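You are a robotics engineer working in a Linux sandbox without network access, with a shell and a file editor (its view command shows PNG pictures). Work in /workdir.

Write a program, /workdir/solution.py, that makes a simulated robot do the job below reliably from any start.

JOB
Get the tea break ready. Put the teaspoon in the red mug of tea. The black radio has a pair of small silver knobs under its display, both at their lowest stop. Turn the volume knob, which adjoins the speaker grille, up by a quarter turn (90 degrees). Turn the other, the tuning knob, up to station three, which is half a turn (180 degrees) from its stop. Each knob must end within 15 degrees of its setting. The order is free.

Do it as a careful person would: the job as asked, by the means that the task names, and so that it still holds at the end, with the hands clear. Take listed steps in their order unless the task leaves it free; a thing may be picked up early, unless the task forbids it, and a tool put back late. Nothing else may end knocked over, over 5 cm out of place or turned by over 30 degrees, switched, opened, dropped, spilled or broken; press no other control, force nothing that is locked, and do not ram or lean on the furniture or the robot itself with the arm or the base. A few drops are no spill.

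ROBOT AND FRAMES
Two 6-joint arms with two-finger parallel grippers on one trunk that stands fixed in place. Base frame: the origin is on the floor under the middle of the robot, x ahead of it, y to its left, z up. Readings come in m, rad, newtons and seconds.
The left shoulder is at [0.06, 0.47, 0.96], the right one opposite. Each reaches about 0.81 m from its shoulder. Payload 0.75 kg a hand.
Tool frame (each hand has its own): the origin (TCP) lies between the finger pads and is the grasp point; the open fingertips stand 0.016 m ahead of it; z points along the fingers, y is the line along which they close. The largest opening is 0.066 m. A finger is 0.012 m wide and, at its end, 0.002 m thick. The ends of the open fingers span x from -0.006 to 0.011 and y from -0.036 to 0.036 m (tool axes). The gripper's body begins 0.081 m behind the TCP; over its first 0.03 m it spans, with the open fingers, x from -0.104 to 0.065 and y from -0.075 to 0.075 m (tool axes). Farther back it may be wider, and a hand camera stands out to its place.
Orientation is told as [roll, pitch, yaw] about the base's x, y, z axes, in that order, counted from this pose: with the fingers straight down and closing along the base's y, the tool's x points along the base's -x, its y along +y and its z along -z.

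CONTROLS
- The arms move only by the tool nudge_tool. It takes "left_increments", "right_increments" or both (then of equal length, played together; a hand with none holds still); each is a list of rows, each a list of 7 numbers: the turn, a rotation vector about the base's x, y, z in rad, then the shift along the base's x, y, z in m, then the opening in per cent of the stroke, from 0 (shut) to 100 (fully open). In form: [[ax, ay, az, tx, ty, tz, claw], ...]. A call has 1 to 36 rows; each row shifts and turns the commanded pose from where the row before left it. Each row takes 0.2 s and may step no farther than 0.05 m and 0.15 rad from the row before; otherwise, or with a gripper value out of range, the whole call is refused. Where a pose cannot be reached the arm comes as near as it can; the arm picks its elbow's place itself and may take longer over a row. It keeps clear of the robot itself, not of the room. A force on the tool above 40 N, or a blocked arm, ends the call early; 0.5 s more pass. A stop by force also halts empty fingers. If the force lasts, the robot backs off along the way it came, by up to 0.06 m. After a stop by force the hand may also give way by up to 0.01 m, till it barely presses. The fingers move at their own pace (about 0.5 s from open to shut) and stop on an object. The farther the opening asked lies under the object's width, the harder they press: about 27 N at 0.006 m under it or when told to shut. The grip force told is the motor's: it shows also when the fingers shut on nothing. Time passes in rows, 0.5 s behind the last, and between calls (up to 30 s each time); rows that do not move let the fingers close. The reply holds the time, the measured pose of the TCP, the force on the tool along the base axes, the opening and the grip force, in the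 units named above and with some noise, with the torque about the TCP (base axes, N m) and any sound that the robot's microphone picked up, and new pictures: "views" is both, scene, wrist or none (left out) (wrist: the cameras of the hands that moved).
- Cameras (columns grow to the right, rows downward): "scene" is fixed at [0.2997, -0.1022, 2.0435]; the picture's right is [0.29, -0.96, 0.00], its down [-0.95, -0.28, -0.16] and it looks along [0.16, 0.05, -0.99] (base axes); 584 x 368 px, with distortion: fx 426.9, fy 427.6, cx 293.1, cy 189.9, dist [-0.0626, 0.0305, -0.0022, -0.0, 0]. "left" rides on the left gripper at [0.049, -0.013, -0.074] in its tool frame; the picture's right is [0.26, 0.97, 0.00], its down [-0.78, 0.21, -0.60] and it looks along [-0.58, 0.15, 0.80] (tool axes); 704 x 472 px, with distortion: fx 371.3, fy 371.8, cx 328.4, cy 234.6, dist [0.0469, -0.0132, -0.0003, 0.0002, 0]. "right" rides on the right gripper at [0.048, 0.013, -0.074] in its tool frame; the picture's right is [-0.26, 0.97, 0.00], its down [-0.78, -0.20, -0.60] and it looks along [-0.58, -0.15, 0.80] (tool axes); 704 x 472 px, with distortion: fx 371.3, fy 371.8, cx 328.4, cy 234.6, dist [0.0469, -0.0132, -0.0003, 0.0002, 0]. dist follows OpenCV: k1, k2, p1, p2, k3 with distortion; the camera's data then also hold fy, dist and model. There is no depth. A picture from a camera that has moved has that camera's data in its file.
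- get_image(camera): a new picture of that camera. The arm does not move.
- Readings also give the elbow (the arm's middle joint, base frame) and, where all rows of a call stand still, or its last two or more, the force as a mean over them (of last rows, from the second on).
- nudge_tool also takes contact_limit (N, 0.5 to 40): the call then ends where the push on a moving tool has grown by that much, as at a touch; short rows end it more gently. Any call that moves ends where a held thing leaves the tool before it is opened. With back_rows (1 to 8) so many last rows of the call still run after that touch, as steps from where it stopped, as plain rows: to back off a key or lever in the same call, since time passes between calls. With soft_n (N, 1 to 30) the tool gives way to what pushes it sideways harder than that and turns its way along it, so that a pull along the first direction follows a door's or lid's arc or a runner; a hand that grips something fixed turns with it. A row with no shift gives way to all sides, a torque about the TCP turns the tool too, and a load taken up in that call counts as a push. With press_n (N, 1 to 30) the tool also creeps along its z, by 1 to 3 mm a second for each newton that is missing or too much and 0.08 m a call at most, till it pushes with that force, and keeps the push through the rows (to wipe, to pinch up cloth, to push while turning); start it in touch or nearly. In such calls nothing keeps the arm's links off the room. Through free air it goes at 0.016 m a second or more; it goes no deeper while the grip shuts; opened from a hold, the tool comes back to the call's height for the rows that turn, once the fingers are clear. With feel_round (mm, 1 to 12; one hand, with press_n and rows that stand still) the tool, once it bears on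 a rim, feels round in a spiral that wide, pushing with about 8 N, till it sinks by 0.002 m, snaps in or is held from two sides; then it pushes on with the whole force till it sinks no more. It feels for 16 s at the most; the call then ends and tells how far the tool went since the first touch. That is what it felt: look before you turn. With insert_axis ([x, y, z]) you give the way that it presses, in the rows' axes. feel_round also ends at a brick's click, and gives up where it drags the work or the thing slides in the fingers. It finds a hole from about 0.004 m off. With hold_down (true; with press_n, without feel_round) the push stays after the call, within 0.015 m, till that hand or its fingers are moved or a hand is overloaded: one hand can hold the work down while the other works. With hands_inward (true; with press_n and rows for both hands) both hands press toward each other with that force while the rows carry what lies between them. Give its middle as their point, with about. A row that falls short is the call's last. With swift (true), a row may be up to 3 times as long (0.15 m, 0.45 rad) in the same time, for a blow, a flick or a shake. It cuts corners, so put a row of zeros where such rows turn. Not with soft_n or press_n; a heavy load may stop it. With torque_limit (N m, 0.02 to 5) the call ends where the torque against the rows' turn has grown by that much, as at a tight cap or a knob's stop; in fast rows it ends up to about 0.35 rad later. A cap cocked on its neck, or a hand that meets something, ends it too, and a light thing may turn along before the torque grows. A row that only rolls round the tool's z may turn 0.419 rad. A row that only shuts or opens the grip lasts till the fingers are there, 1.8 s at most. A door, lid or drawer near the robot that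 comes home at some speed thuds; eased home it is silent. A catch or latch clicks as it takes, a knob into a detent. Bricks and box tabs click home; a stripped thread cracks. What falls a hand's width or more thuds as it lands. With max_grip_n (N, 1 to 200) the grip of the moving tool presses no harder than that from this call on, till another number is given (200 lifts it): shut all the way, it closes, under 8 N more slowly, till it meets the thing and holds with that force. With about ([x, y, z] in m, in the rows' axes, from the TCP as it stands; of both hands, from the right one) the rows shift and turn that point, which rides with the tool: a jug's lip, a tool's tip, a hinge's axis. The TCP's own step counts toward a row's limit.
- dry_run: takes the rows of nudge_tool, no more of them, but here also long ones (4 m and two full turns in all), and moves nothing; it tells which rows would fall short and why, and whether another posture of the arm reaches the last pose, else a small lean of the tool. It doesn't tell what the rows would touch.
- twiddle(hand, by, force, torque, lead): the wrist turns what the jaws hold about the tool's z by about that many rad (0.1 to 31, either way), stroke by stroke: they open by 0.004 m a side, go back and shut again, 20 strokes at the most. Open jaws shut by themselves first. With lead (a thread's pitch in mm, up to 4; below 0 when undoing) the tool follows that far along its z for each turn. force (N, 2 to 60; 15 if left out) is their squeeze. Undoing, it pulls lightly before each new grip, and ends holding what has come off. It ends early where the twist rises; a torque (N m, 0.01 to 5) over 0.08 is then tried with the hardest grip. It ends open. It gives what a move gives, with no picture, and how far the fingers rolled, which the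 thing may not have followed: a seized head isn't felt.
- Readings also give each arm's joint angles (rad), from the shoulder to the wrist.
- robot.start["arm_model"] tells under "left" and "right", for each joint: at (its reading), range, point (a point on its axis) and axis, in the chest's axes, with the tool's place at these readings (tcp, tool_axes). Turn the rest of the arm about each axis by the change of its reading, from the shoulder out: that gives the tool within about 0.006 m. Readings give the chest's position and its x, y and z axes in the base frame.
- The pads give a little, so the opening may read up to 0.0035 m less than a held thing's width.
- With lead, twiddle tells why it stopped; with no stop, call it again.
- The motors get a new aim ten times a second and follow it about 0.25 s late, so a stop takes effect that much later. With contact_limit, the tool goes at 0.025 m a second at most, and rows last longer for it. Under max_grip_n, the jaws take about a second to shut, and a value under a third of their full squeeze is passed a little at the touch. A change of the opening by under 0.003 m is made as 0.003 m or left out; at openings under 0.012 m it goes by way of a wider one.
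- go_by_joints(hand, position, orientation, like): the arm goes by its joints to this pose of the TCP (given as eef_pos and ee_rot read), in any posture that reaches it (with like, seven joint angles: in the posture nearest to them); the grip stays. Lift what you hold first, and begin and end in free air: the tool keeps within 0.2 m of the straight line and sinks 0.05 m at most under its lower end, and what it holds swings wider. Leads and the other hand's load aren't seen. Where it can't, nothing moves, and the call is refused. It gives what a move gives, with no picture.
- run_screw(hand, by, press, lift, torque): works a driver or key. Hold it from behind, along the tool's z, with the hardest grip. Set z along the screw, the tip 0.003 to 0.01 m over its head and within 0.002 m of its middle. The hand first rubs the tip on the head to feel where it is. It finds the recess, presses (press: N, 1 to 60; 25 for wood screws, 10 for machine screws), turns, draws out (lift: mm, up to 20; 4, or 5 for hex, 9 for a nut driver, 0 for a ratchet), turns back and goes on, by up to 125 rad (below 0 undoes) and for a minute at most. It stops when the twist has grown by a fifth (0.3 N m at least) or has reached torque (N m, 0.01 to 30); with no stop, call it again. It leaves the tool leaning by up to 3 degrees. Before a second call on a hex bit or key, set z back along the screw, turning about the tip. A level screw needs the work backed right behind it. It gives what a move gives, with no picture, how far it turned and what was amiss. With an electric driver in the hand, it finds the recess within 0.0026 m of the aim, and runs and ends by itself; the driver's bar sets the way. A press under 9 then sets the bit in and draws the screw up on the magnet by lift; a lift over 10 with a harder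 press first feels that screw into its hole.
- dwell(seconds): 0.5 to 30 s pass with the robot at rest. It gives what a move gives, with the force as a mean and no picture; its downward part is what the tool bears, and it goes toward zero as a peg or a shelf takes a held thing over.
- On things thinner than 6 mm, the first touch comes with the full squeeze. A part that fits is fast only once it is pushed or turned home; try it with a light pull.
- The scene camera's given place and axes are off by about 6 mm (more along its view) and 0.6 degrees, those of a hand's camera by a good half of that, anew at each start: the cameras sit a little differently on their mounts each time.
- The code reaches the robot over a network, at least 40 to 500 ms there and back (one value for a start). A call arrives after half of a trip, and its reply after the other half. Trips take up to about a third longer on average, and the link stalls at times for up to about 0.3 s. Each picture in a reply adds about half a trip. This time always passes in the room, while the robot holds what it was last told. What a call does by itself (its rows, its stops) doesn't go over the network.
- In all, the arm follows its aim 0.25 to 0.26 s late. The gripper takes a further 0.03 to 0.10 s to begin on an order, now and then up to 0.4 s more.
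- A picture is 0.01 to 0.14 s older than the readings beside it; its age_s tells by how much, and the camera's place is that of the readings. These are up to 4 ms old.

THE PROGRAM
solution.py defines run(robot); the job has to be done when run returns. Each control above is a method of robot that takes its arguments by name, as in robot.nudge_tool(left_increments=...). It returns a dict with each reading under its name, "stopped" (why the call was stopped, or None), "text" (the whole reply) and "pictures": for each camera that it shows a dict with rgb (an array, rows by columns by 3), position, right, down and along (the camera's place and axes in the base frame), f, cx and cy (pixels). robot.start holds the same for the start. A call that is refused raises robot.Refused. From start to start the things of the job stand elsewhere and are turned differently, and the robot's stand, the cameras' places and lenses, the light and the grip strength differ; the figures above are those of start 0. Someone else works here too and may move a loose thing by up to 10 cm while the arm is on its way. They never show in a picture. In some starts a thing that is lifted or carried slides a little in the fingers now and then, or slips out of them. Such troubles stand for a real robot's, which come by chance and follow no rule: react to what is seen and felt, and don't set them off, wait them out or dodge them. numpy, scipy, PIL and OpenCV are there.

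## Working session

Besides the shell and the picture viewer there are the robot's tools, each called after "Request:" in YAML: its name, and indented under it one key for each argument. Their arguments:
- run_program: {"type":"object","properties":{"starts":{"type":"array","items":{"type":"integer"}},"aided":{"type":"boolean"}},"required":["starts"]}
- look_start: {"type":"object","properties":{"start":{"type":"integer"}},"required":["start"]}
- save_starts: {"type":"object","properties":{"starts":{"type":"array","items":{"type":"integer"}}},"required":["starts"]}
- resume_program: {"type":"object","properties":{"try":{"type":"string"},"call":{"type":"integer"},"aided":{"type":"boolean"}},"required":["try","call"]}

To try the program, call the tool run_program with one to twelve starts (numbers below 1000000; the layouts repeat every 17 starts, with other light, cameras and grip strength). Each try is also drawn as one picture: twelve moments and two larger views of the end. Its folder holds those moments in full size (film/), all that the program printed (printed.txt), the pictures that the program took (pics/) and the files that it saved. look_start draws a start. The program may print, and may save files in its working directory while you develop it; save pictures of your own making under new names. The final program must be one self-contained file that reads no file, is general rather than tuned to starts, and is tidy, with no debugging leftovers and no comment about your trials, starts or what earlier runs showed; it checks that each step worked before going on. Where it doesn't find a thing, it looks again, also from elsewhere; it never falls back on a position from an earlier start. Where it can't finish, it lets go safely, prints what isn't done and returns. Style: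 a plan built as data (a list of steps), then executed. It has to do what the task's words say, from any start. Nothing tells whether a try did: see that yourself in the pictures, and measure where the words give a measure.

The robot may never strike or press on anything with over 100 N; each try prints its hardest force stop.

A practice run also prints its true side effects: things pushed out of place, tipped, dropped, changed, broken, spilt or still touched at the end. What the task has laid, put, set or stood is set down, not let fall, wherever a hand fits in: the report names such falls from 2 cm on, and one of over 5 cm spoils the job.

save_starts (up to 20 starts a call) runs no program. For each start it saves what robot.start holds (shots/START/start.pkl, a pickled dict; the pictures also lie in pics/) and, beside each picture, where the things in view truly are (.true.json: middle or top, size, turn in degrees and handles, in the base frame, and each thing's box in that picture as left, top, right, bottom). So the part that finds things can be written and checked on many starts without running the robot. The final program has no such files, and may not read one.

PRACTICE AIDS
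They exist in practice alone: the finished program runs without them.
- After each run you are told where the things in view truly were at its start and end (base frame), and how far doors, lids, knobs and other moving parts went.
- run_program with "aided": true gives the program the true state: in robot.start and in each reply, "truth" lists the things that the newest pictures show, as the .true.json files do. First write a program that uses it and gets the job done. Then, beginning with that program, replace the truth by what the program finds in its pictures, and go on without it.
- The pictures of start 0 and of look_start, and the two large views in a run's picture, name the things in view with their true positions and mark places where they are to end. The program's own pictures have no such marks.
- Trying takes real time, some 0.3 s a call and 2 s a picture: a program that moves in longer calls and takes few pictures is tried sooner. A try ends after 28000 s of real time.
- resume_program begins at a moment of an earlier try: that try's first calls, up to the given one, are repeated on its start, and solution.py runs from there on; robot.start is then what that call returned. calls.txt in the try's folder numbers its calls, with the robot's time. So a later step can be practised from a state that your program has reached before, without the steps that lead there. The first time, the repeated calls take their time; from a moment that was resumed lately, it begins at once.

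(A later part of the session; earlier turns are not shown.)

Request:
run_program:
  starts: [210,211,212,213,214,215,216,217,218,219,220,221]
  aided: false

```text
start 210: the program ran to its end; ended at 235 s after 132 calls; force stops 0; side effects: none; picture: runs/029_start210/film.png
truly, at the start (base frame, m): teaspoon middle [0.417, 0.113, 0.917], turned -23.0 degrees; red mug middle [0.506, -0.028, 0.958], turned -13.0 degrees; site radio volume knob middle [0.721, -0.252, 0.966], turned to 0.0 degrees (shut 0.0, open 270.0); site radio tuning knob middle [0.721, -0.299, 0.966], turned to 0.0 degrees (shut 0.0, open 270.0); lid middle [0.46, -0.2, 0.998], turned -90.0 degrees; blue mug middle [0.388, 0.536, 0.958], turned -130.0 degrees; biscuit tin middle [0.46, -0.2, 0.952], turned -90.0 degrees; yellow mug middle [0.406, 0.253, 0.958], turned -70.0 degrees; milk mug middle [0.54, 0.531, 0.965], turned -90.0 degrees; kettle switch middle [0.583, 0.463, 0.948], turned to 0.0 degrees (shut 0.0, open 14.0); bread slice middle [0.36, -0.44, 0.917]; kettle lid middle [0.681, 0.515, 1.125], turned to -0.0 degrees (shut 0.0, open 82.0); kettle middle [0.68, 0.487, 1.024], turned -90.0 degrees
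truly, at the end (base frame, m): teaspoon middle [0.512, -0.022, 0.981], turned -178.0 degrees; red mug middle [0.506, -0.028, 0.958], turned -13.0 degrees; site radio volume knob middle [0.721, -0.253, 0.966], turned to 89.9 degrees (shut 0.0, open 270.0); site radio tuning knob middle [0.721, -0.3, 0.966], turned to 180.6 degrees (shut 0.0, open 270.0); blue mug middle [0.388, 0.536, 0.958], turned -130.0 degrees; bread slice middle [0.36, -0.44, 0.917]; milk mug middle [0.54, 0.531, 0.965], turned -90.0 degrees; toaster browning dial middle [0.532, -0.58, 0.948], turned to 100.0 degrees (shut 0.0, open 250.0); toaster cancel button middle [0.535, -0.52, 0.948], slid to -0.0 (shut 0.0, open 0.002); yellow mug middle [0.406, 0.253, 0.958], turned -70.0 degrees; kettle switch middle [0.583, 0.463, 0.948], turned to 0.0 degrees (shut 0.0, open 14.0); toaster lever middle [0.641, -0.55, 1.036], slid to -0.0 (shut 0.0, open 0.076); kettle lid middle [0.681, 0.515, 1.125], turned to -0.0 degrees (shut 0.0, open 82.0); lid middle [0.46, -0.2, 0.998], turned -90.0 degrees
truly, parts that move: site radio volume knob turns from 0 (shut) to 270 (open) degrees: 0 at the start, 0 to 96.6 on the way, 89.9 at the end; site radio tuning knob turns from 0 (shut) to 270 (open) degrees: 0 at the start, 0 to 180.6 on the way, 180.6 at the end; kettle switch turns from 0 (shut) to 14 (open) degrees: 0 at the start, 0 to 0 on the way, 0 at the end; kettle lid turns from 0 (shut) to 82 (open) degrees: -0 at the start, -0 to -0 on the way, -0 at the end; toaster cancel button slides from 0 (shut) to 2 (open) mm: -0 at the start, -0 to -0 on the way, -0 at the end; toaster lever slides from 0 (shut) to 76 (open) mm: -0 at the start, -0 to -0 on the way, -0 at the end; toaster browning dial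 turns from 0 (shut) to 250 (open) degrees: 100 at the start, 100 to 100 on the way, 100 at the end; fan heater heat dial turns from 0 (shut) to 120 (open) degrees: 0 at the start, 0 to 0 on the way, 0 at the end
The tea break is ready.

start 211: the program ran to its end; ended at 211 s after 128 calls; force stops 0; side effects: none; picture: runs/029_start211/film.png
truly, at the start (base frame, m): teaspoon middle [0.287, 0.196, 0.917], turned -98.0 degrees; red mug middle [0.348, -0.01, 0.958], turned 70.0 degrees; site radio volume knob middle [0.721, -0.252, 0.966], turned to 0.0 degrees (shut 0.0, open 270.0); site radio tuning knob middle [0.721, -0.299, 0.966], turned to 0.0 degrees (shut 0.0, open 270.0); blue mug middle [0.388, 0.536, 0.958], turned -130.0 degrees; lid middle [0.46, -0.2, 0.998], turned -90.0 degrees; yellow mug middle [0.406, 0.252, 0.958], turned -70.0 degrees; biscuit tin middle [0.46, -0.2, 0.952], turned -90.0 degrees; milk mug middle [0.54, 0.531, 0.965], turned -90.0 degrees; kettle switch middle [0.584, 0.462, 0.948], turned to 0.0 degrees (shut 0.0, open 14.0); kettle lid middle [0.681, 0.514, 1.125], turned to -0.0 degrees (shut 0.0, open 82.0); bread slice middle [0.36, -0.44, 0.917]; kettle middle [0.68, 0.486, 1.024], turned -90.0 degrees
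truly, at the end (base frame, m): teaspoon middle [0.362, -0.038, 0.982], turned 139.0 degrees; red mug middle [0.348, -0.01, 0.958], turned 70.0 degrees; site radio volume knob middle [0.72, -0.253, 0.966], turned to 89.9 degrees (shut 0.0, open 270.0); site radio tuning knob middle [0.72, -0.3, 0.966], turned to 180.6 degrees (shut 0.0, open 270.0); bread slice middle [0.36, -0.44, 0.917]; toaster cancel button middle [0.535, -0.52, 0.948], slid to -0.0 (shut 0.0, open 0.002); toaster browning dial middle [0.531, -0.58, 0.948], turned to 100.0 degrees (shut 0.0, open 250.0); milk mug middle [0.54, 0.531, 0.965], turned -90.0 degrees; yellow mug middle [0.406, 0.252, 0.958], turned -70.0 degrees; kettle switch middle [0.584, 0.462, 0.948], turned to 0.0 degrees (shut 0.0, open 14.0); toaster lever middle [0.641, -0.55, 1.036], slid to -0.0 (shut 0.0, open 0.076); lid middle [0.46, -0.2, 0.998], turned -90.0 degrees; kettle lid middle [0.681, 0.514, 1.125], turned to -0.0 degrees (shut 0.0, open 82.0)
truly, parts that move: site radio volume knob turns from 0 (shut) to 270 (open) degrees: 0 at the start, 0 to 96.5 on the way, 89.9 at the end; site radio tuning knob turns from 0 (shut) to 270 (open) degrees: 0 at the start, 0 to 181 on the way, 180.6 at the end; kettle switch turns from 0 (shut) to 14 (open) degrees: 0 at the start, 0 to 0 on the way, 0 at the end; kettle lid turns from 0 (shut) to 82 (open) degrees: -0 at the start, -0 to -0 on the way, -0 at the end; toaster cancel button slides from 0 (shut) to 2 (open) mm: -0 at the start, -0 to -0 on the way, -0 at the end; toaster lever slides from 0 (shut) to 76 (open) mm: -0 at the start, -0 to -0 on the way, -0 at the end; toaster browning dial turns from 0 (shut) to 250 (open) degrees: 100 at the start, 100 to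 100 on the way, 100 at the end; fan heater heat dial turns from 0 (shut) to 120 (open) degrees: 0 at the start, 0 to 0 on the way, 0 at the end
The tea break is ready.

start 212: the program ran to its end; ended at 264 s after 141 calls; force stops 0; side effects: none; picture: runs/029_start212/film.png
truly, at the start (base frame, m): teaspoon middle [0.506, 0.133, 0.917], turned -3.0 degrees; red mug middle [0.331, -0.009, 0.958], turned 79.0 degrees; site radio volume knob middle [0.721, -0.252, 0.966], turned to 0.0 degrees (shut 0.0, open 270.0); site radio tuning knob middle [0.721, -0.299, 0.966], turned to 0.0 degrees (shut 0.0, open 270.0); lid middle [0.46, -0.2, 0.998], turned -90.0 degrees; blue mug middle [0.388, 0.536, 0.958], turned -130.0 degrees; biscuit tin middle [0.46, -0.2, 0.952], turned -90.0 degrees; yellow mug middle [0.406, 0.252, 0.958], turned -70.0 degrees; milk mug middle [0.54, 0.531, 0.965], turned -90.0 degrees; kettle switch middle [0.584, 0.462, 0.948], turned to 0.0 degrees (shut 0.0, open 14.0); bread slice middle [0.36, -0.44, 0.917]; kettle lid middle [0.681, 0.514, 1.125], turned to -0.0 degrees (shut 0.0, open 82.0); kettle middle [0.68, 0.486, 1.024], turned -90.0 degrees; blue dish cloth middle [0.56, 0.22, 0.913], its own corners [[0.5, 0.281, 0.911], [0.499, 0.276, 0.913], [0.502, 0.275, 0.914], [0.506, 0.28, 0.916]], 26% lying open
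truly, at the end (base frame, m): teaspoon middle [0.348, -0.032, 0.981], turned 133.0 degrees; red mug middle [0.331, -0.009, 0.958], turned 79.0 degrees; site radio volume knob middle [0.721, -0.255, 0.966], turned to 90.0 degrees (shut 0.0, open 270.0); site radio tuning knob middle [0.722, -0.301, 0.966], turned to 180.3 degrees (shut 0.0, open 270.0); bread slice middle [0.36, -0.44, 0.917]; toaster browning dial middle [0.531, -0.58, 0.948], turned to 100.0 degrees (shut 0.0, open 250.0); toaster cancel button middle [0.535, -0.52, 0.948], slid to -0.0 (shut 0.0, open 0.002); yellow mug middle [0.406, 0.252, 0.958], turned -70.0 degrees; toaster lever middle [0.641, -0.55, 1.036], slid to -0.0 (shut 0.0, open 0.076); lid middle [0.46, -0.2, 0.998], turned -90.0 degrees
truly, parts that move: site radio volume knob turns from 0 (shut) to 270 (open) degrees: 0 at the start, 0 to 93.4 on the way, 90 at the end; site radio tuning knob turns from 0 (shut) to 270 (open) degrees: 0 at the start, 0 to 180.3 on the way, 180.3 at the end; kettle switch turns from 0 (shut) to 14 (open) degrees: 0 at the start, 0 to 0 on the way, 0 at the end; kettle lid turns from 0 (shut) to 82 (open) degrees: -0 at the start, -0 to -0 on the way, -0 at the end; toaster cancel button slides from 0 (shut) to 2 (open) mm: -0 at the start, -0 to -0 on the way, -0 at the end; toaster lever slides from 0 (shut) to 76 (open) mm: -0 at the start, -0 to -0 on the way, -0 at the end; toaster browning dial turns from 0 (shut) to 250 (open) degrees: 100 at the start, 100 to 100 on the way, 100 at the end; fan heater heat dial turns from 0 (shut) to 120 (open) degrees: 0 at the start, 0 to 0 on the way, 0 at the end
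The tea break is ready.

start 213: the program ran to its end; ended at 235 s after 123 calls; force stops 0; side effects: none; picture: runs/029_start213/film.png
truly, at the start (base frame, m): teaspoon middle [0.527, 0.178, 0.917], turned 168.0 degrees; red mug middle [0.424, 0.076, 0.958], turned -90.0 degrees; site radio volume knob middle [0.771, -0.202, 0.966], turned to 0.0 degrees (shut 0.0, open 270.0); site radio tuning knob middle [0.771, -0.249, 0.966], turned to 0.0 degrees (shut 0.0, open 270.0); blue mug middle [0.438, 0.586, 0.958], turned -130.0 degrees; lid middle [0.51, -0.15, 0.998], turned -90.0 degrees; yellow mug middle [0.456, 0.302, 0.958], turned -70.0 degrees; biscuit tin middle [0.51, -0.15, 0.952], turned -90.0 degrees; milk mug middle [0.59, 0.581, 0.965], turned -90.0 degrees; bread slice middle [0.41, -0.39, 0.917]; kettle switch middle [0.634, 0.512, 0.948], turned to 0.0 degrees (shut 0.0, open 14.0); kettle lid middle [0.731, 0.564, 1.125], turned to -0.0 degrees (shut 0.0, open 82.0)
truly, at the end (base frame, m): teaspoon middle [0.439, 0.081, 0.979], turned 155.0 degrees; red mug middle [0.424, 0.076, 0.958], turned -90.0 degrees; site radio volume knob middle [0.77, -0.203, 0.966], turned to 90.0 degrees (shut 0.0, open 270.0); site radio tuning knob middle [0.77, -0.249, 0.966], turned to 179.5 degrees (shut 0.0, open 270.0); blue mug middle [0.438, 0.586, 0.958], turned -130.0 degrees; bread slice middle [0.41, -0.39, 0.917]; yellow mug middle [0.456, 0.302, 0.958], turned -70.0 degrees; toaster browning dial middle [0.581, -0.53, 0.948], turned to 100.0 degrees (shut 0.0, open 250.0); milk mug middle [0.59, 0.581, 0.965], turned -90.0 degrees; toaster cancel button middle [0.585, -0.47, 0.948], slid to -0.0 (shut 0.0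, open 0.002); kettle switch middle [0.634, 0.512, 0.948], turned to 0.0 degrees (shut 0.0, open 14.0); microwave door middle [0.308, -0.934, 0.992], turned to 0.0 degrees (shut 0.0, open 100.0)
truly, parts that move: site radio volume knob turns from 0 (shut) to 270 (open) degrees: 0 at the start, 0 to 92.3 on the way, 90 at the end; site radio tuning knob turns from 0 (shut) to 270 (open) degrees: 0 at the start, 0 to 186.2 on the way, 179.5 at the end; kettle switch turns from 0 (shut) to 14 (open) degrees: 0 at the start, 0 to 0 on the way, 0 at the end; kettle lid turns from 0 (shut) to 82 (open) degrees: -0 at the start, -0 to -0 on the way, -0 at the end; toaster lever slides from 0 (shut) to 76 (open) mm: -0 at the start, -0 to -0 on the way, -0 at the end; toaster browning dial turns from 0 (shut) to 250 (open) degrees: 100 at the start, 100 to 100 on the way, 100 at the end; toaster cancel button slides from 0 (shut) to 2 (open) mm: -0 at the start, -0 to -0 on the way, -0 at the end; fan heater heat dial turns from 0 (shut) to 120 (open) degrees: 0 at the start, 0 to 0 on the way, 0 at the end
The tea break is ready.

start 214: the program ran to its end; ended at 211 s after 132 calls; force stops 0; side effects: none; picture: runs/029_start214/film.png
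truly, at the start (base frame, m): teaspoon middle [0.487, 0.152, 0.917], turned -170.0 degrees; red mug middle [0.453, 0.043, 0.958], turned 66.0 degrees; site radio volume knob middle [0.721, -0.202, 0.966], turned to 0.0 degrees (shut 0.0, open 270.0); site radio tuning knob middle [0.721, -0.249, 0.966], turned to 0.0 degrees (shut 0.0, open 270.0); lid middle [0.46, -0.15, 0.998], turned -90.0 degrees; blue mug middle [0.388, 0.586, 0.958], turned -130.0 degrees; yellow mug middle [0.406, 0.303, 0.958], turned -70.0 degrees; biscuit tin middle [0.46, -0.15, 0.952], turned -90.0 degrees; bread slice middle [0.36, -0.39, 0.917]; milk mug middle [0.54, 0.581, 0.965], turned -90.0 degrees; kettle switch middle [0.583, 0.513, 0.948], turned to 0.0 degrees (shut 0.0, open 14.0); kettle lid middle [0.681, 0.565, 1.125], turned to -0.0 degrees (shut 0.0, open 82.0); blue dish cloth middle [0.56, 0.27, 0.913], its own corners [[0.5, 0.331, 0.911], [0.499, 0.326, 0.913], [0.502, 0.326, 0.914], [0.506, 0.33, 0.916]], 26% lying open; kettle middle [0.68, 0.537, 1.024], turned -90.0 degrees
truly, at the end (base frame, m): teaspoon middle [0.468, 0.025, 0.981], turned 158.0 degrees; red mug middle [0.453, 0.043, 0.958], turned 66.0 degrees; site radio volume knob middle [0.72, -0.202, 0.966], turned to 89.9 degrees (shut 0.0, open 270.0); site radio tuning knob middle [0.72, -0.249, 0.966], turned to 180.4 degrees (shut 0.0, open 270.0); bread slice middle [0.36, -0.39, 0.917]; yellow mug middle [0.406, 0.303, 0.958], turned -70.0 degrees; toaster browning dial middle [0.532, -0.53, 0.948], turned to 100.0 degrees (shut 0.0, open 250.0); toaster cancel button middle [0.535, -0.47, 0.948], slid to -0.0 (shut 0.0, open 0.002); toaster lever middle [0.641, -0.5, 1.036], slid to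 -0.0 (shut 0.0, open 0.076); kettle lid middle [0.681, 0.565, 1.125], turned to -0.0 degrees (shut 0.0, open 82.0); microwave door middle [0.258, -0.934, 0.992], turned to 0.0 degrees (shut 0.0, open 100.0)
truly, parts that move: site radio volume knob turns from 0 (shut) to 270 (open) degrees: 0 at the start, 0 to 93.7 on the way, 89.9 at the end; site radio tuning knob turns from 0 (shut) to 270 (open) degrees: 0 at the start, 0 to 180.4 on the way, 180.4 at the end; kettle switch turns from 0 (shut) to 14 (open) degrees: 0 at the start, 0 to 0 on the way, 0 at the end; kettle lid turns from 0 (shut) to 82 (open) degrees: -0 at the start, -0 to -0 on the way, -0 at the end; toaster lever slides from 0 (shut) to 76 (open) mm: -0 at the start, -0 to -0 on the way, -0 at the end; toaster browning dial turns from 0 (shut) to 250 (open) degrees: 100 at the start, 100 to 100 on the way, 100 at the end; fan heater heat dial turns from 0 (shut) to 120 (open) degrees: 0 at the start, 0 to 0 on the way, 0 at the end; microwave door turns from 0 (shut) to 100 (open) degrees: 0 at the start, 0 to 0 on the way, 0 at the end
The tea break is ready.

start 215: the program ran to its end; ended at 213 s after 123 calls; force stops 0; side effects: none; picture: runs/029_start215/film.png
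truly, at the start (base frame, m): teaspoon middle [0.338, 0.07, 0.917], turned 9.0 degrees; red mug middle [0.366, -0.052, 0.958], turned -27.0 degrees; site radio volume knob middle [0.721, -0.302, 0.966], turned to 0.0 degrees (shut 0.0, open 270.0); site radio tuning knob middle [0.721, -0.349, 0.966], turned to 0.0 degrees (shut 0.0, open 270.0); blue mug middle [0.388, 0.486, 0.958], turned -130.0 degrees; lid middle [0.46, -0.25, 0.998], turned -90.0 degrees; biscuit tin middle [0.46, -0.25, 0.952], turned -90.0 degrees; milk mug middle [0.54, 0.481, 0.965], turned -90.0 degrees; yellow mug middle [0.406, 0.202, 0.958], turned -70.0 degrees; kettle switch middle [0.584, 0.412, 0.948], turned to 0.0 degrees (shut 0.0, open 14.0); kettle lid middle [0.681, 0.464, 1.125], turned to -0.0 degrees (shut 0.0, open 82.0); bread slice middle [0.36, -0.49, 0.917]; kettle middle [0.68, 0.436, 1.024], turned -90.0 degrees
truly, at the end (base frame, m): teaspoon middle [0.363, -0.064, 0.982], turned 124.0 degrees; red mug middle [0.366, -0.052, 0.958], turned -27.0 degrees; site radio volume knob middle [0.72, -0.304, 0.966], turned to 90.0 degrees (shut 0.0, open 270.0); site radio tuning knob middle [0.72, -0.35, 0.966], turned to 179.4 degrees (shut 0.0, open 270.0); blue mug middle [0.388, 0.486, 0.958], turned -130.0 degrees; bread slice middle [0.36, -0.49, 0.917]; toaster cancel button middle [0.535, -0.57, 0.948], slid to -0.0 (shut 0.0, open 0.002); milk mug middle [0.54, 0.481, 0.965], turned -90.0 degrees; toaster browning dial middle [0.531, -0.63, 0.948], turned to 100.0 degrees (shut 0.0, open 250.0); lid middle [0.46, -0.25, 0.998], turned -90.0 degrees; toaster lever middle [0.641, -0.6, 1.036], slid to -0.0 (shut 0.0, open 0.076); biscuit tin middle [0.46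, -0.25, 0.952], turned -90.0 degrees; yellow mug middle [0.406, 0.202, 0.958], turned -70.0 degrees; kettle switch middle [0.584, 0.412, 0.948], turned to 0.0 degrees (shut 0.0, open 14.0); kettle lid middle [0.681, 0.464, 1.125], turned to -0.0 degrees (shut 0.0, open 82.0)
truly, parts that move: site radio volume knob turns from 0 (shut) to 270 (open) degrees: 0 at the start, 0 to 90.2 on the way, 90 at the end; site radio tuning knob turns from 0 (shut) to 270 (open) degrees: 0 at the start, 0 to 179.4 on the way, 179.4 at the end; kettle switch turns from 0 (shut) to 14 (open) degrees: 0 at the start, 0 to 0 on the way, 0 at the end; kettle lid turns from 0 (shut) to 82 (open) degrees: -0 at the start, -0 to -0 on the way, -0 at the end; toaster cancel button slides from 0 (shut) to 2 (open) mm: -0 at the start, -0 to -0 on the way, -0 at the end; toaster lever slides from 0 (shut) to 76 (open) mm: -0 at the start, -0 to -0 on the way, -0 at the end; toaster browning dial turns from 0 (shut) to 250 (open) degrees: 100 at the start, 100 to 100 on the way, 100 at the end; fan heater heat dial turns from 0 (shut) to 120 (open) degrees: 0 at the start, 0 to 0 on the way, 0 at the end
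The tea break is ready.

start 216: the program ran to its end; ended at 279 s after 175 calls; force stops 0; side effects: none; picture: runs/029_start216/film.png
truly, at the start (base frame, m): teaspoon middle [0.364, 0.096, 0.917], turned 94.0 degrees; red mug middle [0.397, -0.055, 0.958], turned -14.0 degrees; site radio volume knob middle [0.771, -0.302, 0.966], turned to 0.0 degrees (shut 0.0, open 270.0); site radio tuning knob middle [0.771, -0.349, 0.966], turned to 0.0 degrees (shut 0.0, open 270.0); blue mug middle [0.438, 0.486, 0.958], turned -130.0 degrees; lid middle [0.51, -0.25, 0.998], turned -90.0 degrees; biscuit tin middle [0.51, -0.25, 0.952], turned -90.0 degrees; milk mug middle [0.59, 0.481, 0.965], turned -90.0 degrees; yellow mug middle [0.456, 0.203, 0.958], turned -70.0 degrees; kettle switch middle [0.633, 0.413, 0.948], turned to 0.0 degrees (shut 0.0, open 14.0); bread slice middle [0.41, -0.49, 0.917]; kettle lid middle [0.731, 0.465, 1.125], turned to -0.0 degrees (shut 0.0, open 82.0)
truly, at the end (base frame, m): teaspoon middle [0.386, -0.077, 0.982], turned 144.0 degrees; red mug middle [0.397, -0.055, 0.958], turned -14.0 degrees; site radio volume knob middle [0.77, -0.303, 0.966], turned to 90.1 degrees (shut 0.0, open 270.0); site radio tuning knob middle [0.77, -0.35, 0.966], turned to 180.3 degrees (shut 0.0, open 270.0); blue mug middle [0.438, 0.486, 0.958], turned -130.0 degrees; bread slice middle [0.41, -0.49, 0.917]; toaster cancel button middle [0.585, -0.57, 0.948], slid to -0.0 (shut 0.0, open 0.002); milk mug middle [0.59, 0.481, 0.965], turned -90.0 degrees; toaster browning dial middle [0.582, -0.63, 0.948], turned to 100.0 degrees (shut 0.0, open 250.0); lid middle [0.51, -0.25, 0.998], turned -90.0 degrees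; yellow mug middle [0.456, 0.203, 0.958], turned -70.0 degrees; biscuit tin middle [0.51, -0.25, 0.952], turned -90.0 degrees
truly, parts that move: site radio volume knob turns from 0 (shut) to 270 (open) degrees: 0 at the start, 0 to 90.5 on the way, 90.1 at the end; site radio tuning knob turns from 0 (shut) to 270 (open) degrees: 0 at the start, 0 to 180.3 on the way, 180.3 at the end; kettle switch turns from 0 (shut) to 14 (open) degrees: 0 at the start, 0 to 0 on the way, 0 at the end; kettle lid turns from 0 (shut) to 82 (open) degrees: -0 at the start, -0 to -0 on the way, -0 at the end; toaster cancel button slides from 0 (shut) to 2 (open) mm: -0 at the start, -0 to -0 on the way, -0 at the end; toaster lever slides from 0 (shut) to 76 (open) mm: -0 at the start, -0 to -0 on the way, -0 at the end; toaster browning dial turns from 0 (shut) to 250 (open) degrees: 100 at the start, 100 to 100 on the way, 100 at the end; fan heater heat dial turns from 0 (shut) to 120 (open) degrees: 0 at the start, 0 to 0 on the way, 0 at the end
The tea break is ready.

start 217: the program ran to its end; ended at 313 s after 188 calls; force stops 0; side effects: none; picture: runs/029_start217/film.png
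truly, at the start (base frame, m): teaspoon middle [0.383, 0.089, 0.917], turned 6.0 degrees; red mug middle [0.372, -0.05, 0.958], turned 152.0 degrees; site radio volume knob middle [0.721, -0.302, 0.966], turned to 0.0 degrees (shut 0.0, open 270.0); site radio tuning knob middle [0.721, -0.349, 0.966], turned to 0.0 degrees (shut 0.0, open 270.0); blue mug middle [0.388, 0.486, 0.958], turned -130.0 degrees; lid middle [0.46, -0.25, 0.998], turned -90.0 degrees; biscuit tin middle [0.46, -0.25, 0.952], turned -90.0 degrees; milk mug middle [0.54, 0.481, 0.965], turned -90.0 degrees; yellow mug middle [0.406, 0.202, 0.958], turned -70.0 degrees; kettle switch middle [0.584, 0.412, 0.948], turned to 0.0 degrees (shut 0.0, open 14.0); kettle lid middle [0.681, 0.464, 1.125], turned to -0.0 degrees (shut 0.0, open 82.0); bread slice middle [0.36, -0.49, 0.917]; kettle middle [0.68, 0.436, 1.024], turned -90.0 degrees
truly, at the end (base frame, m): teaspoon middle [0.401, -0.081, 0.982], turned 131.0 degrees; red mug middle [0.372, -0.05, 0.958], turned 152.0 degrees; site radio volume knob middle [0.72, -0.303, 0.966], turned to 90.1 degrees (shut 0.0, open 270.0); site radio tuning knob middle [0.72, -0.35, 0.966], turned to 180.2 degrees (shut 0.0, open 270.0); bread slice middle [0.36, -0.49, 0.917]; toaster cancel button middle [0.535, -0.57, 0.948], slid to -0.0 (shut 0.0, open 0.002); toaster browning dial middle [0.531, -0.63, 0.948], turned to 100.0 degrees (shut 0.0, open 250.0); lid middle [0.46, -0.25, 0.998], turned -90.0 degrees; toaster lever middle [0.641, -0.6, 1.036], slid to -0.0 (shut 0.0, open 0.076); yellow mug middle [0.406, 0.202, 0.958], turned -70.0 degrees; biscuit tin middle [0.46, -0.25, 0.952], turned -90.0 degrees
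truly, parts that move: site radio volume knob turns from 0 (shut) to 270 (open) degrees: 0 at the start, 0 to 90.5 on the way, 90.1 at the end; site radio tuning knob turns from 0 (shut) to 270 (open) degrees: 0 at the start, 0 to 180.2 on the way, 180.2 at the end; kettle switch turns from 0 (shut) to 14 (open) degrees: 0 at the start, 0 to 0 on the way, 0 at the end; kettle lid turns from 0 (shut) to 82 (open) degrees: -0 at the start, -0 to -0 on the way, -0 at the end; toaster cancel button slides from 0 (shut) to 2 (open) mm: -0 at the start, -0 to -0 on the way, -0 at the end; toaster lever slides from 0 (shut) to 76 (open) mm: -0 at the start, -0 to -0 on the way, -0 at the end; toaster browning dial turns from 0 (shut) to 250 (open) degrees: 100 at the start, 100 to 100 on the way, 100 at the end; fan heater heat dial turns from 0 (shut) to 120 (open) degrees: 0 at the start, 0 to 0 on the way, 0 at the end
put the teaspoon in the red mug: the left arm was stopped on its way
The tea break is ready.

start 218: the program ran to its end; ended at 339 s after 189 calls; force stops 0; side effects: none; picture: runs/029_start218/film.png
truly, at the start (base frame, m): teaspoon middle [0.535, 0.131, 0.917], turned 93.0 degrees; red mug middle [0.379, 0.052, 0.958], turned 154.0 degrees; site radio volume knob middle [0.771, -0.202, 0.966], turned to 0.0 degrees (shut 0.0, open 270.0); site radio tuning knob middle [0.771, -0.249, 0.966], turned to 0.0 degrees (shut 0.0, open 270.0); lid middle [0.51, -0.15, 0.998], turned -90.0 degrees; blue mug middle [0.438, 0.586, 0.958], turned -130.0 degrees; yellow mug middle [0.456, 0.302, 0.958], turned -70.0 degrees; biscuit tin middle [0.51, -0.15, 0.952], turned -90.0 degrees; bread slice middle [0.41, -0.39, 0.917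]; milk mug middle [0.59, 0.581, 0.965], turned -90.0 degrees; kettle switch middle [0.634, 0.512, 0.948], turned to 0.0 degrees (shut 0.0, open 14.0); kettle lid middle [0.731, 0.564, 1.125], turned to -0.0 degrees (shut 0.0, open 82.0)
truly, at the end (base frame, m): teaspoon middle [0.417, 0.036, 0.98], turned 154.0 degrees; red mug middle [0.379, 0.052, 0.958], turned 154.0 degrees; site radio volume knob middle [0.77, -0.203, 0.966], turned to 90.0 degrees (shut 0.0, open 270.0); site radio tuning knob middle [0.77, -0.249, 0.966], turned to 179.4 degrees (shut 0.0, open 270.0); bread slice middle [0.41, -0.39, 0.917]; yellow mug middle [0.456, 0.302, 0.958], turned -70.0 degrees; toaster browning dial middle [0.581, -0.53, 0.948], turned to 100.0 degrees (shut 0.0, open 250.0); milk mug middle [0.59, 0.581, 0.965], turned -90.0 degrees; toaster cancel button middle [0.585, -0.47, 0.948], slid to -0.0 (shut 0.0, open 0.002); kettle switch middle [0.634, 0.512, 0.948], turned to 0.0 degrees (shut 0.0, open 14.0); microwave door middle [0.308, -0.934, 0.992], turned to 0.0 degrees (shut 0.0, open 100.0)
truly, parts that move: site radio volume knob turns from 0 (shut) to 270 (open) degrees: 0 at the start, 0 to 92.1 on the way, 90 at the end; site radio tuning knob turns from 0 (shut) to 270 (open) degrees: 0 at the start, 0 to 179.4 on the way, 179.4 at the end; kettle switch turns from 0 (shut) to 14 (open) degrees: 0 at the start, 0 to 0 on the way, 0 at the end; kettle lid turns from 0 (shut) to 82 (open) degrees: -0 at the start, -0 to -0 on the way, -0 at the end; toaster lever slides from 0 (shut) to 76 (open) mm: -0 at the start, -0 to -0 on the way, -0 at the end; toaster browning dial turns from 0 (shut) to 250 (open) degrees: 100 at the start, 100 to 100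 on the way, 100 at the end; fan heater heat dial turns from 0 (shut) to 120 (open) degrees: 0 at the start, 0 to 0 on the way, 0 at the end; microwave door turns from 0 (shut) to 100 (open) degrees: 0 at the start, 0 to 0 on the way, 0 at the end
put the teaspoon in the red mug: the spoon doesn't show under the hand
The tea break is ready.

start 219: the program ran to its end; ended at 196 s after 124 calls; force stops 0; side effects: none; picture: runs/029_start219/film.png
truly, at the start (base frame, m): teaspoon middle [0.43, 0.18, 0.917], turned 0.0 degrees; red mug middle [0.469, 0.075, 0.958], turned 61.0 degrees; site radio volume knob middle [0.771, -0.202, 0.966], turned to 0.0 degrees (shut 0.0, open 270.0); site radio tuning knob middle [0.771, -0.249, 0.966], turned to 0.0 degrees (shut 0.0, open 270.0); bread slice middle [0.41, -0.39, 0.917]; blue mug middle [0.438, 0.586, 0.958], turned -130.0 degrees; yellow mug middle [0.456, 0.303, 0.958], turned -70.0 degrees; toaster cancel button middle [0.585, -0.47, 0.948], slid to -0.0 (shut 0.0, open 0.002); toaster browning dial middle [0.582, -0.53, 0.948], turned to 100.0 degrees (shut 0.0, open 250.0); milk mug middle [0.59, 0.581, 0.965], turned -90.0 degrees; kettle switch middle [0.633, 0.513, 0.948], turned to 0.0 degrees (shut 0.0, open 14.0); toaster lever middle [0.691, -0.5, 1.036], slid to -0.0 (shut 0.0, open 0.076); lid middle [0.51, -0.15, 0.998], turned -90.0 degrees; blue dish cloth middle [0.61, 0.27, 0.913], its own corners [[0.55, 0.331, 0.911], [0.549, 0.326, 0.913], [0.552, 0.326, 0.914], [0.556, 0.33, 0.916]], 26% lying open; kettle lid middle [0.731, 0.565, 1.125], turned to -0.0 degrees (shut 0.0, open 82.0); biscuit tin middle [0.51, -0.15, 0.952], turned -90.0 degrees
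truly, at the end (base frame, m): teaspoon middle [0.478, 0.044, 0.981], turned 136.0 degrees; red mug middle [0.469, 0.075, 0.958], turned 61.0 degrees; site radio volume knob middle [0.77, -0.203, 0.966], turned to 90.0 degrees (shut 0.0, open 270.0); site radio tuning knob middle [0.77, -0.249, 0.966], turned to 179.5 degrees (shut 0.0, open 270.0); blue mug middle [0.438, 0.586, 0.958], turned -130.0 degrees; bread slice middle [0.41, -0.39, 0.917]; yellow mug middle [0.456, 0.303, 0.958], turned -70.0 degrees; toaster browning dial middle [0.582, -0.53, 0.948], turned to 100.0 degrees (shut 0.0, open 250.0); milk mug middle [0.59, 0.581, 0.965], turned -90.0 degrees; toaster cancel button middle [0.585, -0.47, 0.948], slid to -0.0 (shut 0.0, open 0.002); microwave door middle [0.308, -0.934, 0.992], turned to 0.0 degrees (shut 0.0, open 100.0); kettle switch middle [0.633, 0.513, 0.948], turned to 0.0 degrees (shut 0.0, open 14.0)
truly, parts that move: site radio volume knob turns from 0 (shut) to 270 (open) degrees: 0 at the start, 0 to 90.3 on the way, 90 at the end; site radio tuning knob turns from 0 (shut) to 270 (open) degrees: 0 at the start, 0 to 185.5 on the way, 179.5 at the end; toaster cancel button slides from 0 (shut) to 2 (open) mm: -0 at the start, -0 to -0 on the way, -0 at the end; toaster browning dial turns from 0 (shut) to 250 (open) degrees: 100 at the start, 100 to 100 on the way, 100 at the end; kettle switch turns from 0 (shut) to 14 (open) degrees: 0 at the start, 0 to 0 on the way, 0 at the end; toaster lever slides from 0 (shut) to 76 (open) mm: -0 at the start, -0 to -0 on the way, -0 at the end; kettle lid turns from 0 (shut) to 82 (open) degrees: -0 at the start, -0 to -0 on the way, -0 at the end; microwave door turns from 0 (shut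) to 100 (open) degrees: 0 at the start, 0 to 0 on the way, 0 at the end
The tea break is ready.

start 220: the program ran to its end; ended at 240 s after 124 calls; force stops 0; side effects: none; picture: runs/029_start220/film.png
truly, at the start (base frame, m): teaspoon middle [0.296, 0.007, 0.917], turned -103.0 degrees; red mug middle [0.462, -0.046, 0.958], turned 7.0 degrees; site radio volume knob middle [0.721, -0.302, 0.966], turned to 0.0 degrees (shut 0.0, open 270.0); site radio tuning knob middle [0.721, -0.349, 0.966], turned to 0.0 degrees (shut 0.0, open 270.0); blue mug middle [0.388, 0.486, 0.958], turned -130.0 degrees; lid middle [0.46, -0.25, 0.998], turned -90.0 degrees; biscuit tin middle [0.46, -0.25, 0.952], turned -90.0 degrees; milk mug middle [0.54, 0.481, 0.965], turned -90.0 degrees; yellow mug middle [0.406, 0.203, 0.958], turned -70.0 degrees; kettle switch middle [0.583, 0.413, 0.948], turned to 0.0 degrees (shut 0.0, open 14.0); kettle lid middle [0.681, 0.465, 1.125], turned to -0.0 degrees (shut 0.0, open 82.0); bread slice middle [0.36, -0.49, 0.917]; kettle middle [0.68, 0.437, 1.024], turned -90.0 degrees
truly, at the end (base frame, m): teaspoon middle [0.463, -0.06, 0.98], turned 152.0 degrees; red mug middle [0.462, -0.046, 0.958], turned 7.0 degrees; site radio volume knob middle [0.72, -0.303, 0.966], turned to 90.0 degrees (shut 0.0, open 270.0); site radio tuning knob middle [0.72, -0.35, 0.966], turned to 180.5 degrees (shut 0.0, open 270.0); blue mug middle [0.388, 0.486, 0.958], turned -130.0 degrees; bread slice middle [0.36, -0.49, 0.917]; milk mug middle [0.54, 0.481, 0.965], turned -90.0 degrees; toaster cancel button middle [0.535, -0.57, 0.948], slid to -0.0 (shut 0.0, open 0.002); toaster browning dial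 middle [0.532, -0.63, 0.948], turned to 100.0 degrees (shut 0.0, open 250.0); lid middle [0.46, -0.25, 0.998], turned -90.0 degrees; yellow mug middle [0.406, 0.203, 0.958], turned -70.0 degrees; kettle switch middle [0.583, 0.413, 0.948], turned to 0.0 degrees (shut 0.0, open 14.0); toaster lever middle [0.641, -0.6, 1.036], slid to -0.0 (shut 0.0, open 0.076); biscuit tin middle [0.46, -0.25, 0.952], turned -90.0 degrees; kettle lid middle [0.681, 0.465, 1.125], turned to -0.0 degrees (shut 0.0, open 82.0)
truly, parts that move: site radio volume knob turns from 0 (shut) to 270 (open) degrees: 0 at the start, 0 to 90.2 on the way, 90 at the end; site radio tuning knob turns from 0 (shut) to 270 (open) degrees: 0 at the start, 0 to 181.1 on the way, 180.5 at the end; kettle switch turns from 0 (shut) to 14 (open) degrees: 0 at the start, 0 to 0 on the way, 0 at the end; kettle lid turns from 0 (shut) to 82 (open) degrees: -0 at the start, -0 to -0 on the way, -0 at the end; toaster lever slides from 0 (shut) to 76 (open) mm: -0 at the start, -0 to -0 on the way, -0 at the end; toaster browning dial turns from 0 (shut) to 250 (open) degrees: 100 at the start, 100 to 100 on the way, 100 at the end; fan heater heat dial turns from 0 (shut) to 120 (open) degrees: 0 at the start, 0 to 0 on the way, 0 at the end; toaster cancel button slides from 0 (shut) to 2 (open) mm: -0 at the start, -0 to -0 on the way, -0 at the end
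The tea break is ready.

start 221: the program ran to its end; ended at 283 s after 178 calls; force stops 0; side effects: none; picture: runs/029_start221/film.png
truly, at the start (base frame, m): teaspoon middle [0.545, 0.14, 0.917], turned 120.0 degrees; red mug middle [0.368, 0.077, 0.958], turned 111.0 degrees; site radio volume knob middle [0.771, -0.202, 0.966], turned to 0.0 degrees (shut 0.0, open 270.0); site radio tuning knob middle [0.771, -0.249, 0.966], turned to 0.0 degrees (shut 0.0, open 270.0); blue mug middle [0.438, 0.586, 0.958], turned -130.0 degrees; yellow mug middle [0.456, 0.302, 0.958], turned -70.0 degrees; lid middle [0.51, -0.15, 0.998], turned -90.0 degrees; biscuit tin middle [0.51, -0.15, 0.952], turned -90.0 degrees; milk mug middle [0.59, 0.581, 0.965], turned -90.0 degrees; bread slice middle [0.41, -0.39, 0.917]; kettle switch middle [0.634, 0.512, 0.948], turned to 0.0 degrees (shut 0.0, open 14.0); kettle lid middle [0.731, 0.564, 1.125], turned to -0.0 degrees (shut 0.0, open 82.0)
truly, at the end (base frame, m): teaspoon middle [0.399, 0.049, 0.982], turned 157.0 degrees; red mug middle [0.368, 0.077, 0.958], turned 111.0 degrees; site radio volume knob middle [0.769, -0.203, 0.966], turned to 90.0 degrees (shut 0.0, open 270.0); site radio tuning knob middle [0.769, -0.25, 0.966], turned to 180.6 degrees (shut 0.0, open 270.0); blue mug middle [0.438, 0.586, 0.958], turned -130.0 degrees; bread slice middle [0.41, -0.39, 0.917]; yellow mug middle [0.456, 0.302, 0.958], turned -70.0 degrees; toaster browning dial middle [0.581, -0.53, 0.948], turned to 100.0 degrees (shut 0.0, open 250.0); toaster cancel button middle [0.585, -0.47, 0.948], slid to -0.0 (shut 0.0, open 0.002); milk mug middle [0.59, 0.581, 0.965], turned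 -90.0 degrees; kettle switch middle [0.634, 0.512, 0.948], turned to 0.0 degrees (shut 0.0, open 14.0)
truly, parts that move: site radio volume knob turns from 0 (shut) to 270 (open) degrees: 0 at the start, 0 to 93.6 on the way, 90 at the end; site radio tuning knob turns from 0 (shut) to 270 (open) degrees: 0 at the start, 0 to 189.8 on the way, 180.6 at the end; kettle switch turns from 0 (shut) to 14 (open) degrees: 0 at the start, 0 to 0 on the way, 0 at the end; kettle lid turns from 0 (shut) to 82 (open) degrees: -0 at the start, -0 to -0 on the way, -0 at the end; toaster browning dial turns from 0 (shut) to 250 (open) degrees: 100 at the start, 100 to 100 on the way, 100 at the end; toaster lever slides from 0 (shut) to 76 (open) mm: -0 at the start, -0 to -0 on the way, -0 at the end; toaster cancel button slides from 0 (shut) to 2 (open) mm: -0 at the start, -0 to -0 on the way, -0 at the end; fan heater heat dial turns from 0 (shut) to 120 (open) degrees: 0 at the start, 0 to 0 on the way, 0 at the end
The tea break is ready.
```

View /workdir/runs/029_start217/film.png

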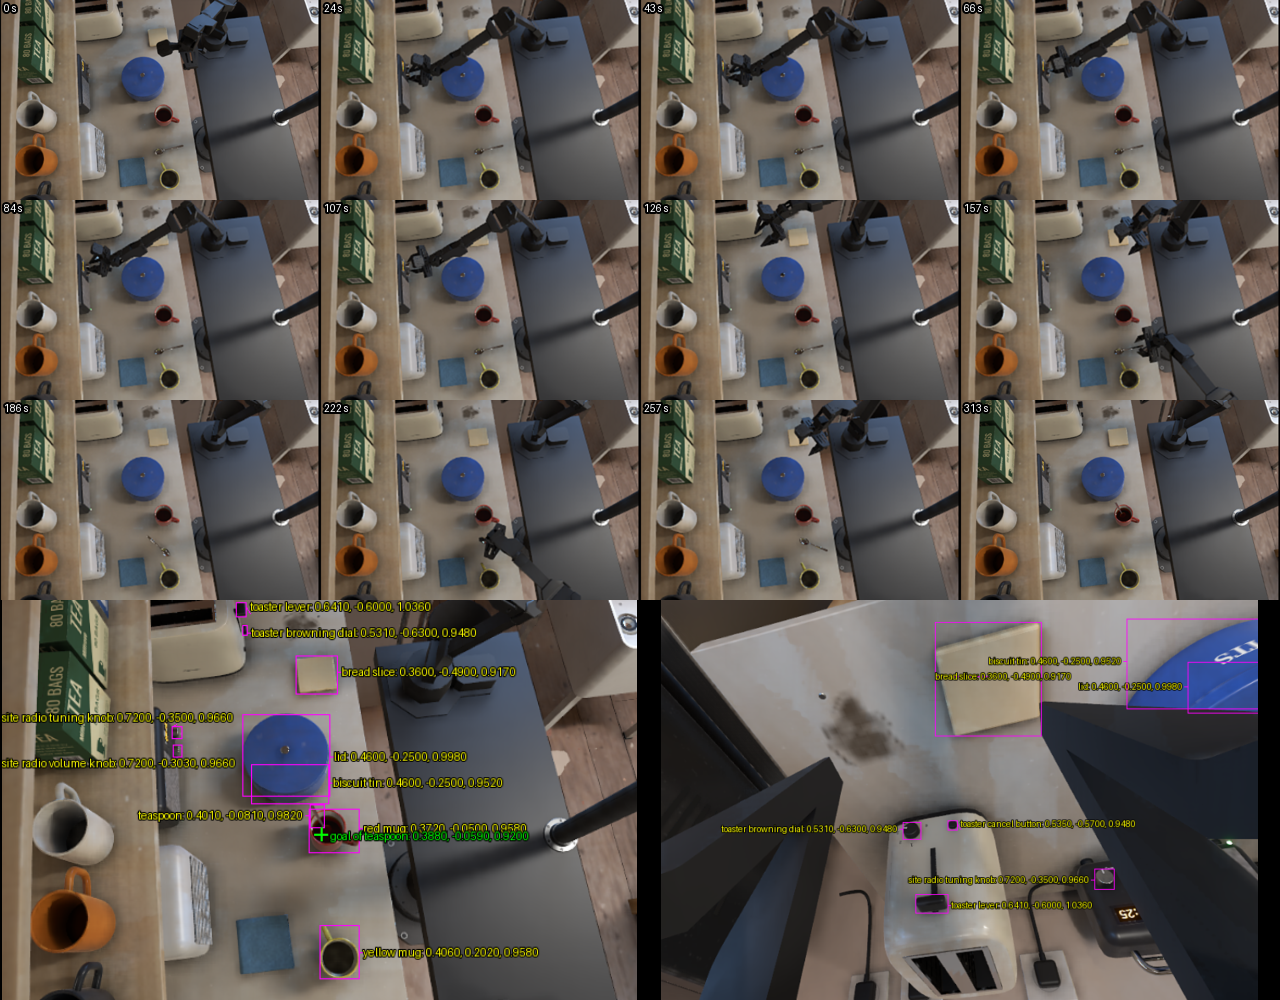

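```bash
cd /workdir/runs/029_start217; ls; cut -c1-220 calls.txt | sed -n 85,190p
```

```text
calls.txt
film
film.png
pics
printed.txt
solution.py
85 128.6 s go_by_joints
86 128.7 s get_image
87 137.5 s nudge_tool
88 138.6 s nudge_tool
89 138.7 s get_image
90 140.7 s nudge_tool
91 142.2 s nudge_tool
92 142.3 s get_image
93 148.2 s nudge_tool
94 148.3 s get_image
95 148.5 s get_image
96 154.6 s nudge_tool
97 154.7 s get_image
98 156.6 s nudge_tool
99 156.6 s get_image
100 158.4 s nudge_tool
101 158.5 s get_image
102 159.7 s nudge_tool
103 160.7 s nudge_tool
104 161.7 s nudge_tool
105 162.6 s nudge_tool
106 163.6 s nudge_tool
107 164.6 s nudge_tool
108 166.5 s nudge_tool
109 168.5 s nudge_tool
110 173.9 s nudge_tool
111 175.7 s nudge_tool
112 177.6 s nudge_tool
113 180.0 s go_by_joints
114 181.8 s nudge_tool
115 183.0 s nudge_tool
116 183.0 s get_image
117 185.8 s go_by_joints
118 185.8 s get_image
119 194.0 s nudge_tool
120 194.1 s get_image
121 199.4 s nudge_tool
122 199.5 s get_image
123 202.0 s nudge_tool
124 202.0 s get_image
125 203.4 s nudge_tool
126 203.5 s get_image
127 204.9 s nudge_tool
128 205.9 s nudge_tool
129 206.8 s nudge_tool
130 207.8 s nudge_tool
131 208.8 s nudge_tool
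132 210.8 s nudge_tool
133 212.6 s nudge_tool
134 220.7 s nudge_tool
135 222.0 s nudge_tool
136 223.2 s nudge_tool
137 224.2 s nudge_tool
138 225.1 s nudge_tool
139 226.1 s nudge_tool
140 227.1 s nudge_tool
141 228.0 s nudge_tool
142 229.0 s nudge_tool
143 229.9 s nudge_tool
144 230.9 s nudge_tool
145 231.9 s nudge_tool
146 232.9 s nudge_tool
147 235.7 s nudge_tool
148 237.9 s nudge_tool
149 239.2 s nudge_tool
150 241.0 s nudge_tool
151 243.5 s go_by_joints
152 243.6 s get_image
153 252.3 s nudge_tool
154 253.5 s nudge_tool
155 253.6 s get_image
156 255.5 s nudge_tool
157 257.0 s nudge_tool
158 257.1 s get_image
159 263.0 s nudge_tool
160 263.0 s get_image
161 263.2 s get_image
162 270.9 s nudge_tool
163 271.0 s get_image
164 272.6 s nudge_tool
165 272.7 s get_image
166 274.4 s nudge_tool
167 274.5 s get_image
168 275.7 s nudge_tool
169 276.6 s nudge_tool
170 277.6 s nudge_tool
171 278.6 s nudge_tool
172 279.6 s nudge_tool
173 280.5 s nudge_tool
174 282.5 s nudge_tool
175 284.6 s nudge_tool
176 291.8 s nudge_tool
177 293.6 s nudge_tool
178 294.7 s nudge_tool
179 294.8 s get_image
180 296.4 s nudge_tool
181 300.1 s nudge_tool
182 302.5 s nudge_tool
183 305.3 s nudge_tool
184 306.7 s nudge_tool
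185 307.9 s nudge_tool
186 310.3 s go_by_joints
187 310.3 s get_image
188 312.9 s go_by_joints
```

View /workdir/runs/029_start218/film.png

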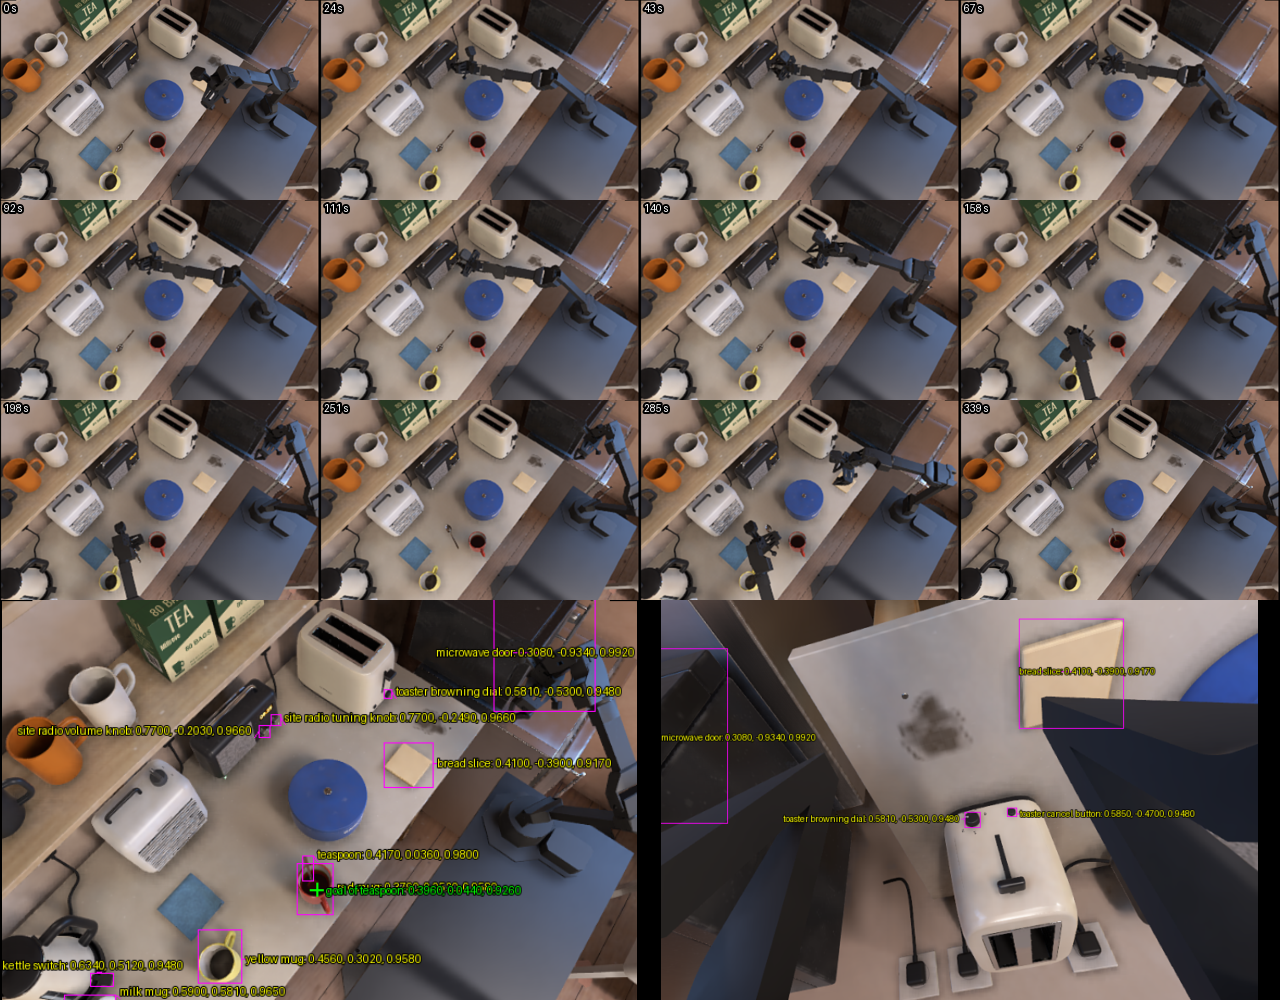

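```bash
cd /workdir/runs/029_start218; cut -c1-220 calls.txt | sed -n 75,135p | tr '\n' ';'; ls pics | grep png | tr '\n' ' '; cat /workdir/dev/mont.py
```

```text
75 119.9 s nudge_tool;76 121.7 s nudge_tool;77 124.2 s nudge_tool;78 126.1 s nudge_tool;79 128.1 s nudge_tool;80 128.3 s get_image;81 130.4 s nudge_tool;82 132.5 s nudge_tool;83 135.1 s nudge_tool;84 135.3 s get_image;85 136.9 s go_by_joints;86 138.4 s nudge_tool;87 139.8 s nudge_tool;88 141.9 s go_by_joints;89 142.2 s get_image;90 149.4 s nudge_tool;91 149.6 s get_image;92 155.2 s nudge_tool;93 155.4 s get_image;94 157.6 s nudge_tool;95 157.8 s get_image;96 159.5 s nudge_tool;97 159.7 s get_image;98 161.4 s nudge_tool;99 162.5 s nudge_tool;100 163.7 s nudge_tool;101 164.8 s nudge_tool;102 165.9 s nudge_tool;103 167.1 s nudge_tool;104 168.2 s nudge_tool;105 169.4 s nudge_tool;106 170.5 s nudge_tool;107 172.6 s nudge_tool;108 173.8 s nudge_tool;109 174.9 s nudge_tool;110 176.1 s nudge_tool;111 178.2 s nudge_tool;112 179.9 s nudge_tool;113 187.8 s nudge_tool;114 189.5 s nudge_tool;115 190.7 s nudge_tool;116 191.8 s nudge_tool;117 192.9 s nudge_tool;118 194.1 s nudge_tool;119 195.2 s nudge_tool;120 196.3 s nudge_tool;121 198.5 s nudge_tool;122 200.6 s nudge_tool;123 202.3 s nudge_tool;124 204.3 s nudge_tool;125 206.6 s go_by_joints;126 206.8 s get_image;127 217.2 s nudge_tool;128 218.5 s nudge_tool;129 218.8 s get_image;130 220.9 s nudge_tool;131 222.7 s nudge_tool;132 222.9 s get_image;133 228.6 s nudge_tool;134 228.8 s get_image;135 229.2 s get_image;000_left.png 000_right.png 000_scene.png 002_right.png 005_right.png 008_right.png 011_right.png 013_right.png 023_right.png 033_right.png 041_right.png 046_right.png 050_right.png 052_right.png 055_right.png 057_right.png 068_right.png 076_right.png 084_right.png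 093_right.png 100_right.png 105_right.png 111_scene.png 113_left.png 116_left.png 119_left.png 121_left.png 154_scene.png 158_right.png 161_left.png 163_left.png 164_left.png 168_left.png 170_left.png 177_scene.png 180_right.png 184_left.png 187_left.png 188_left.png 191_left.png 193_left.png 195_left.png 215_right.png 224_right.png import sys,cv2,numpy as np
out=sys.argv[1];cols=int(sys.argv[2]);sc=float(sys.argv[3]);fs=sys.argv[4:]
ims=[]
for f in fs:
    im=cv2.imread(f)
    im=cv2.resize(im,None,fx=sc,fy=sc,interpolation=cv2.INTER_AREA if sc<1 else cv2.INTER_CUBIC)
    cv2.putText(im,'/'.join(f.replace('runs/','').replace('pics/','').split('/')[-2:]),(3,14),0,0.45,(0,255,255),1);ims.append(im)
h=max(i.shape[0] for i in ims);w=max(i.shape[1] for i in ims)
ims=[cv2.copyMakeBorder(i,0,h-i.shape[0],0,w-i.shape[1],0) for i in ims]
while len(ims)%cols: ims.append(np.zeros_like(ims[0]))
cv2.imwrite(out,np.vstack([np.hstack(ims[i:i+cols]) for i in range(0,len(ims),cols)]))
```

```bash
cd /workdir/runs/029_start218/pics; python3 /workdir/dev/mont.py /workdir/v/a.png 3 0.65 154_scene.png 164_left.png 168_left.png 170_left.png 177_scene.png 191_left.png
```

```text
(no output)
```

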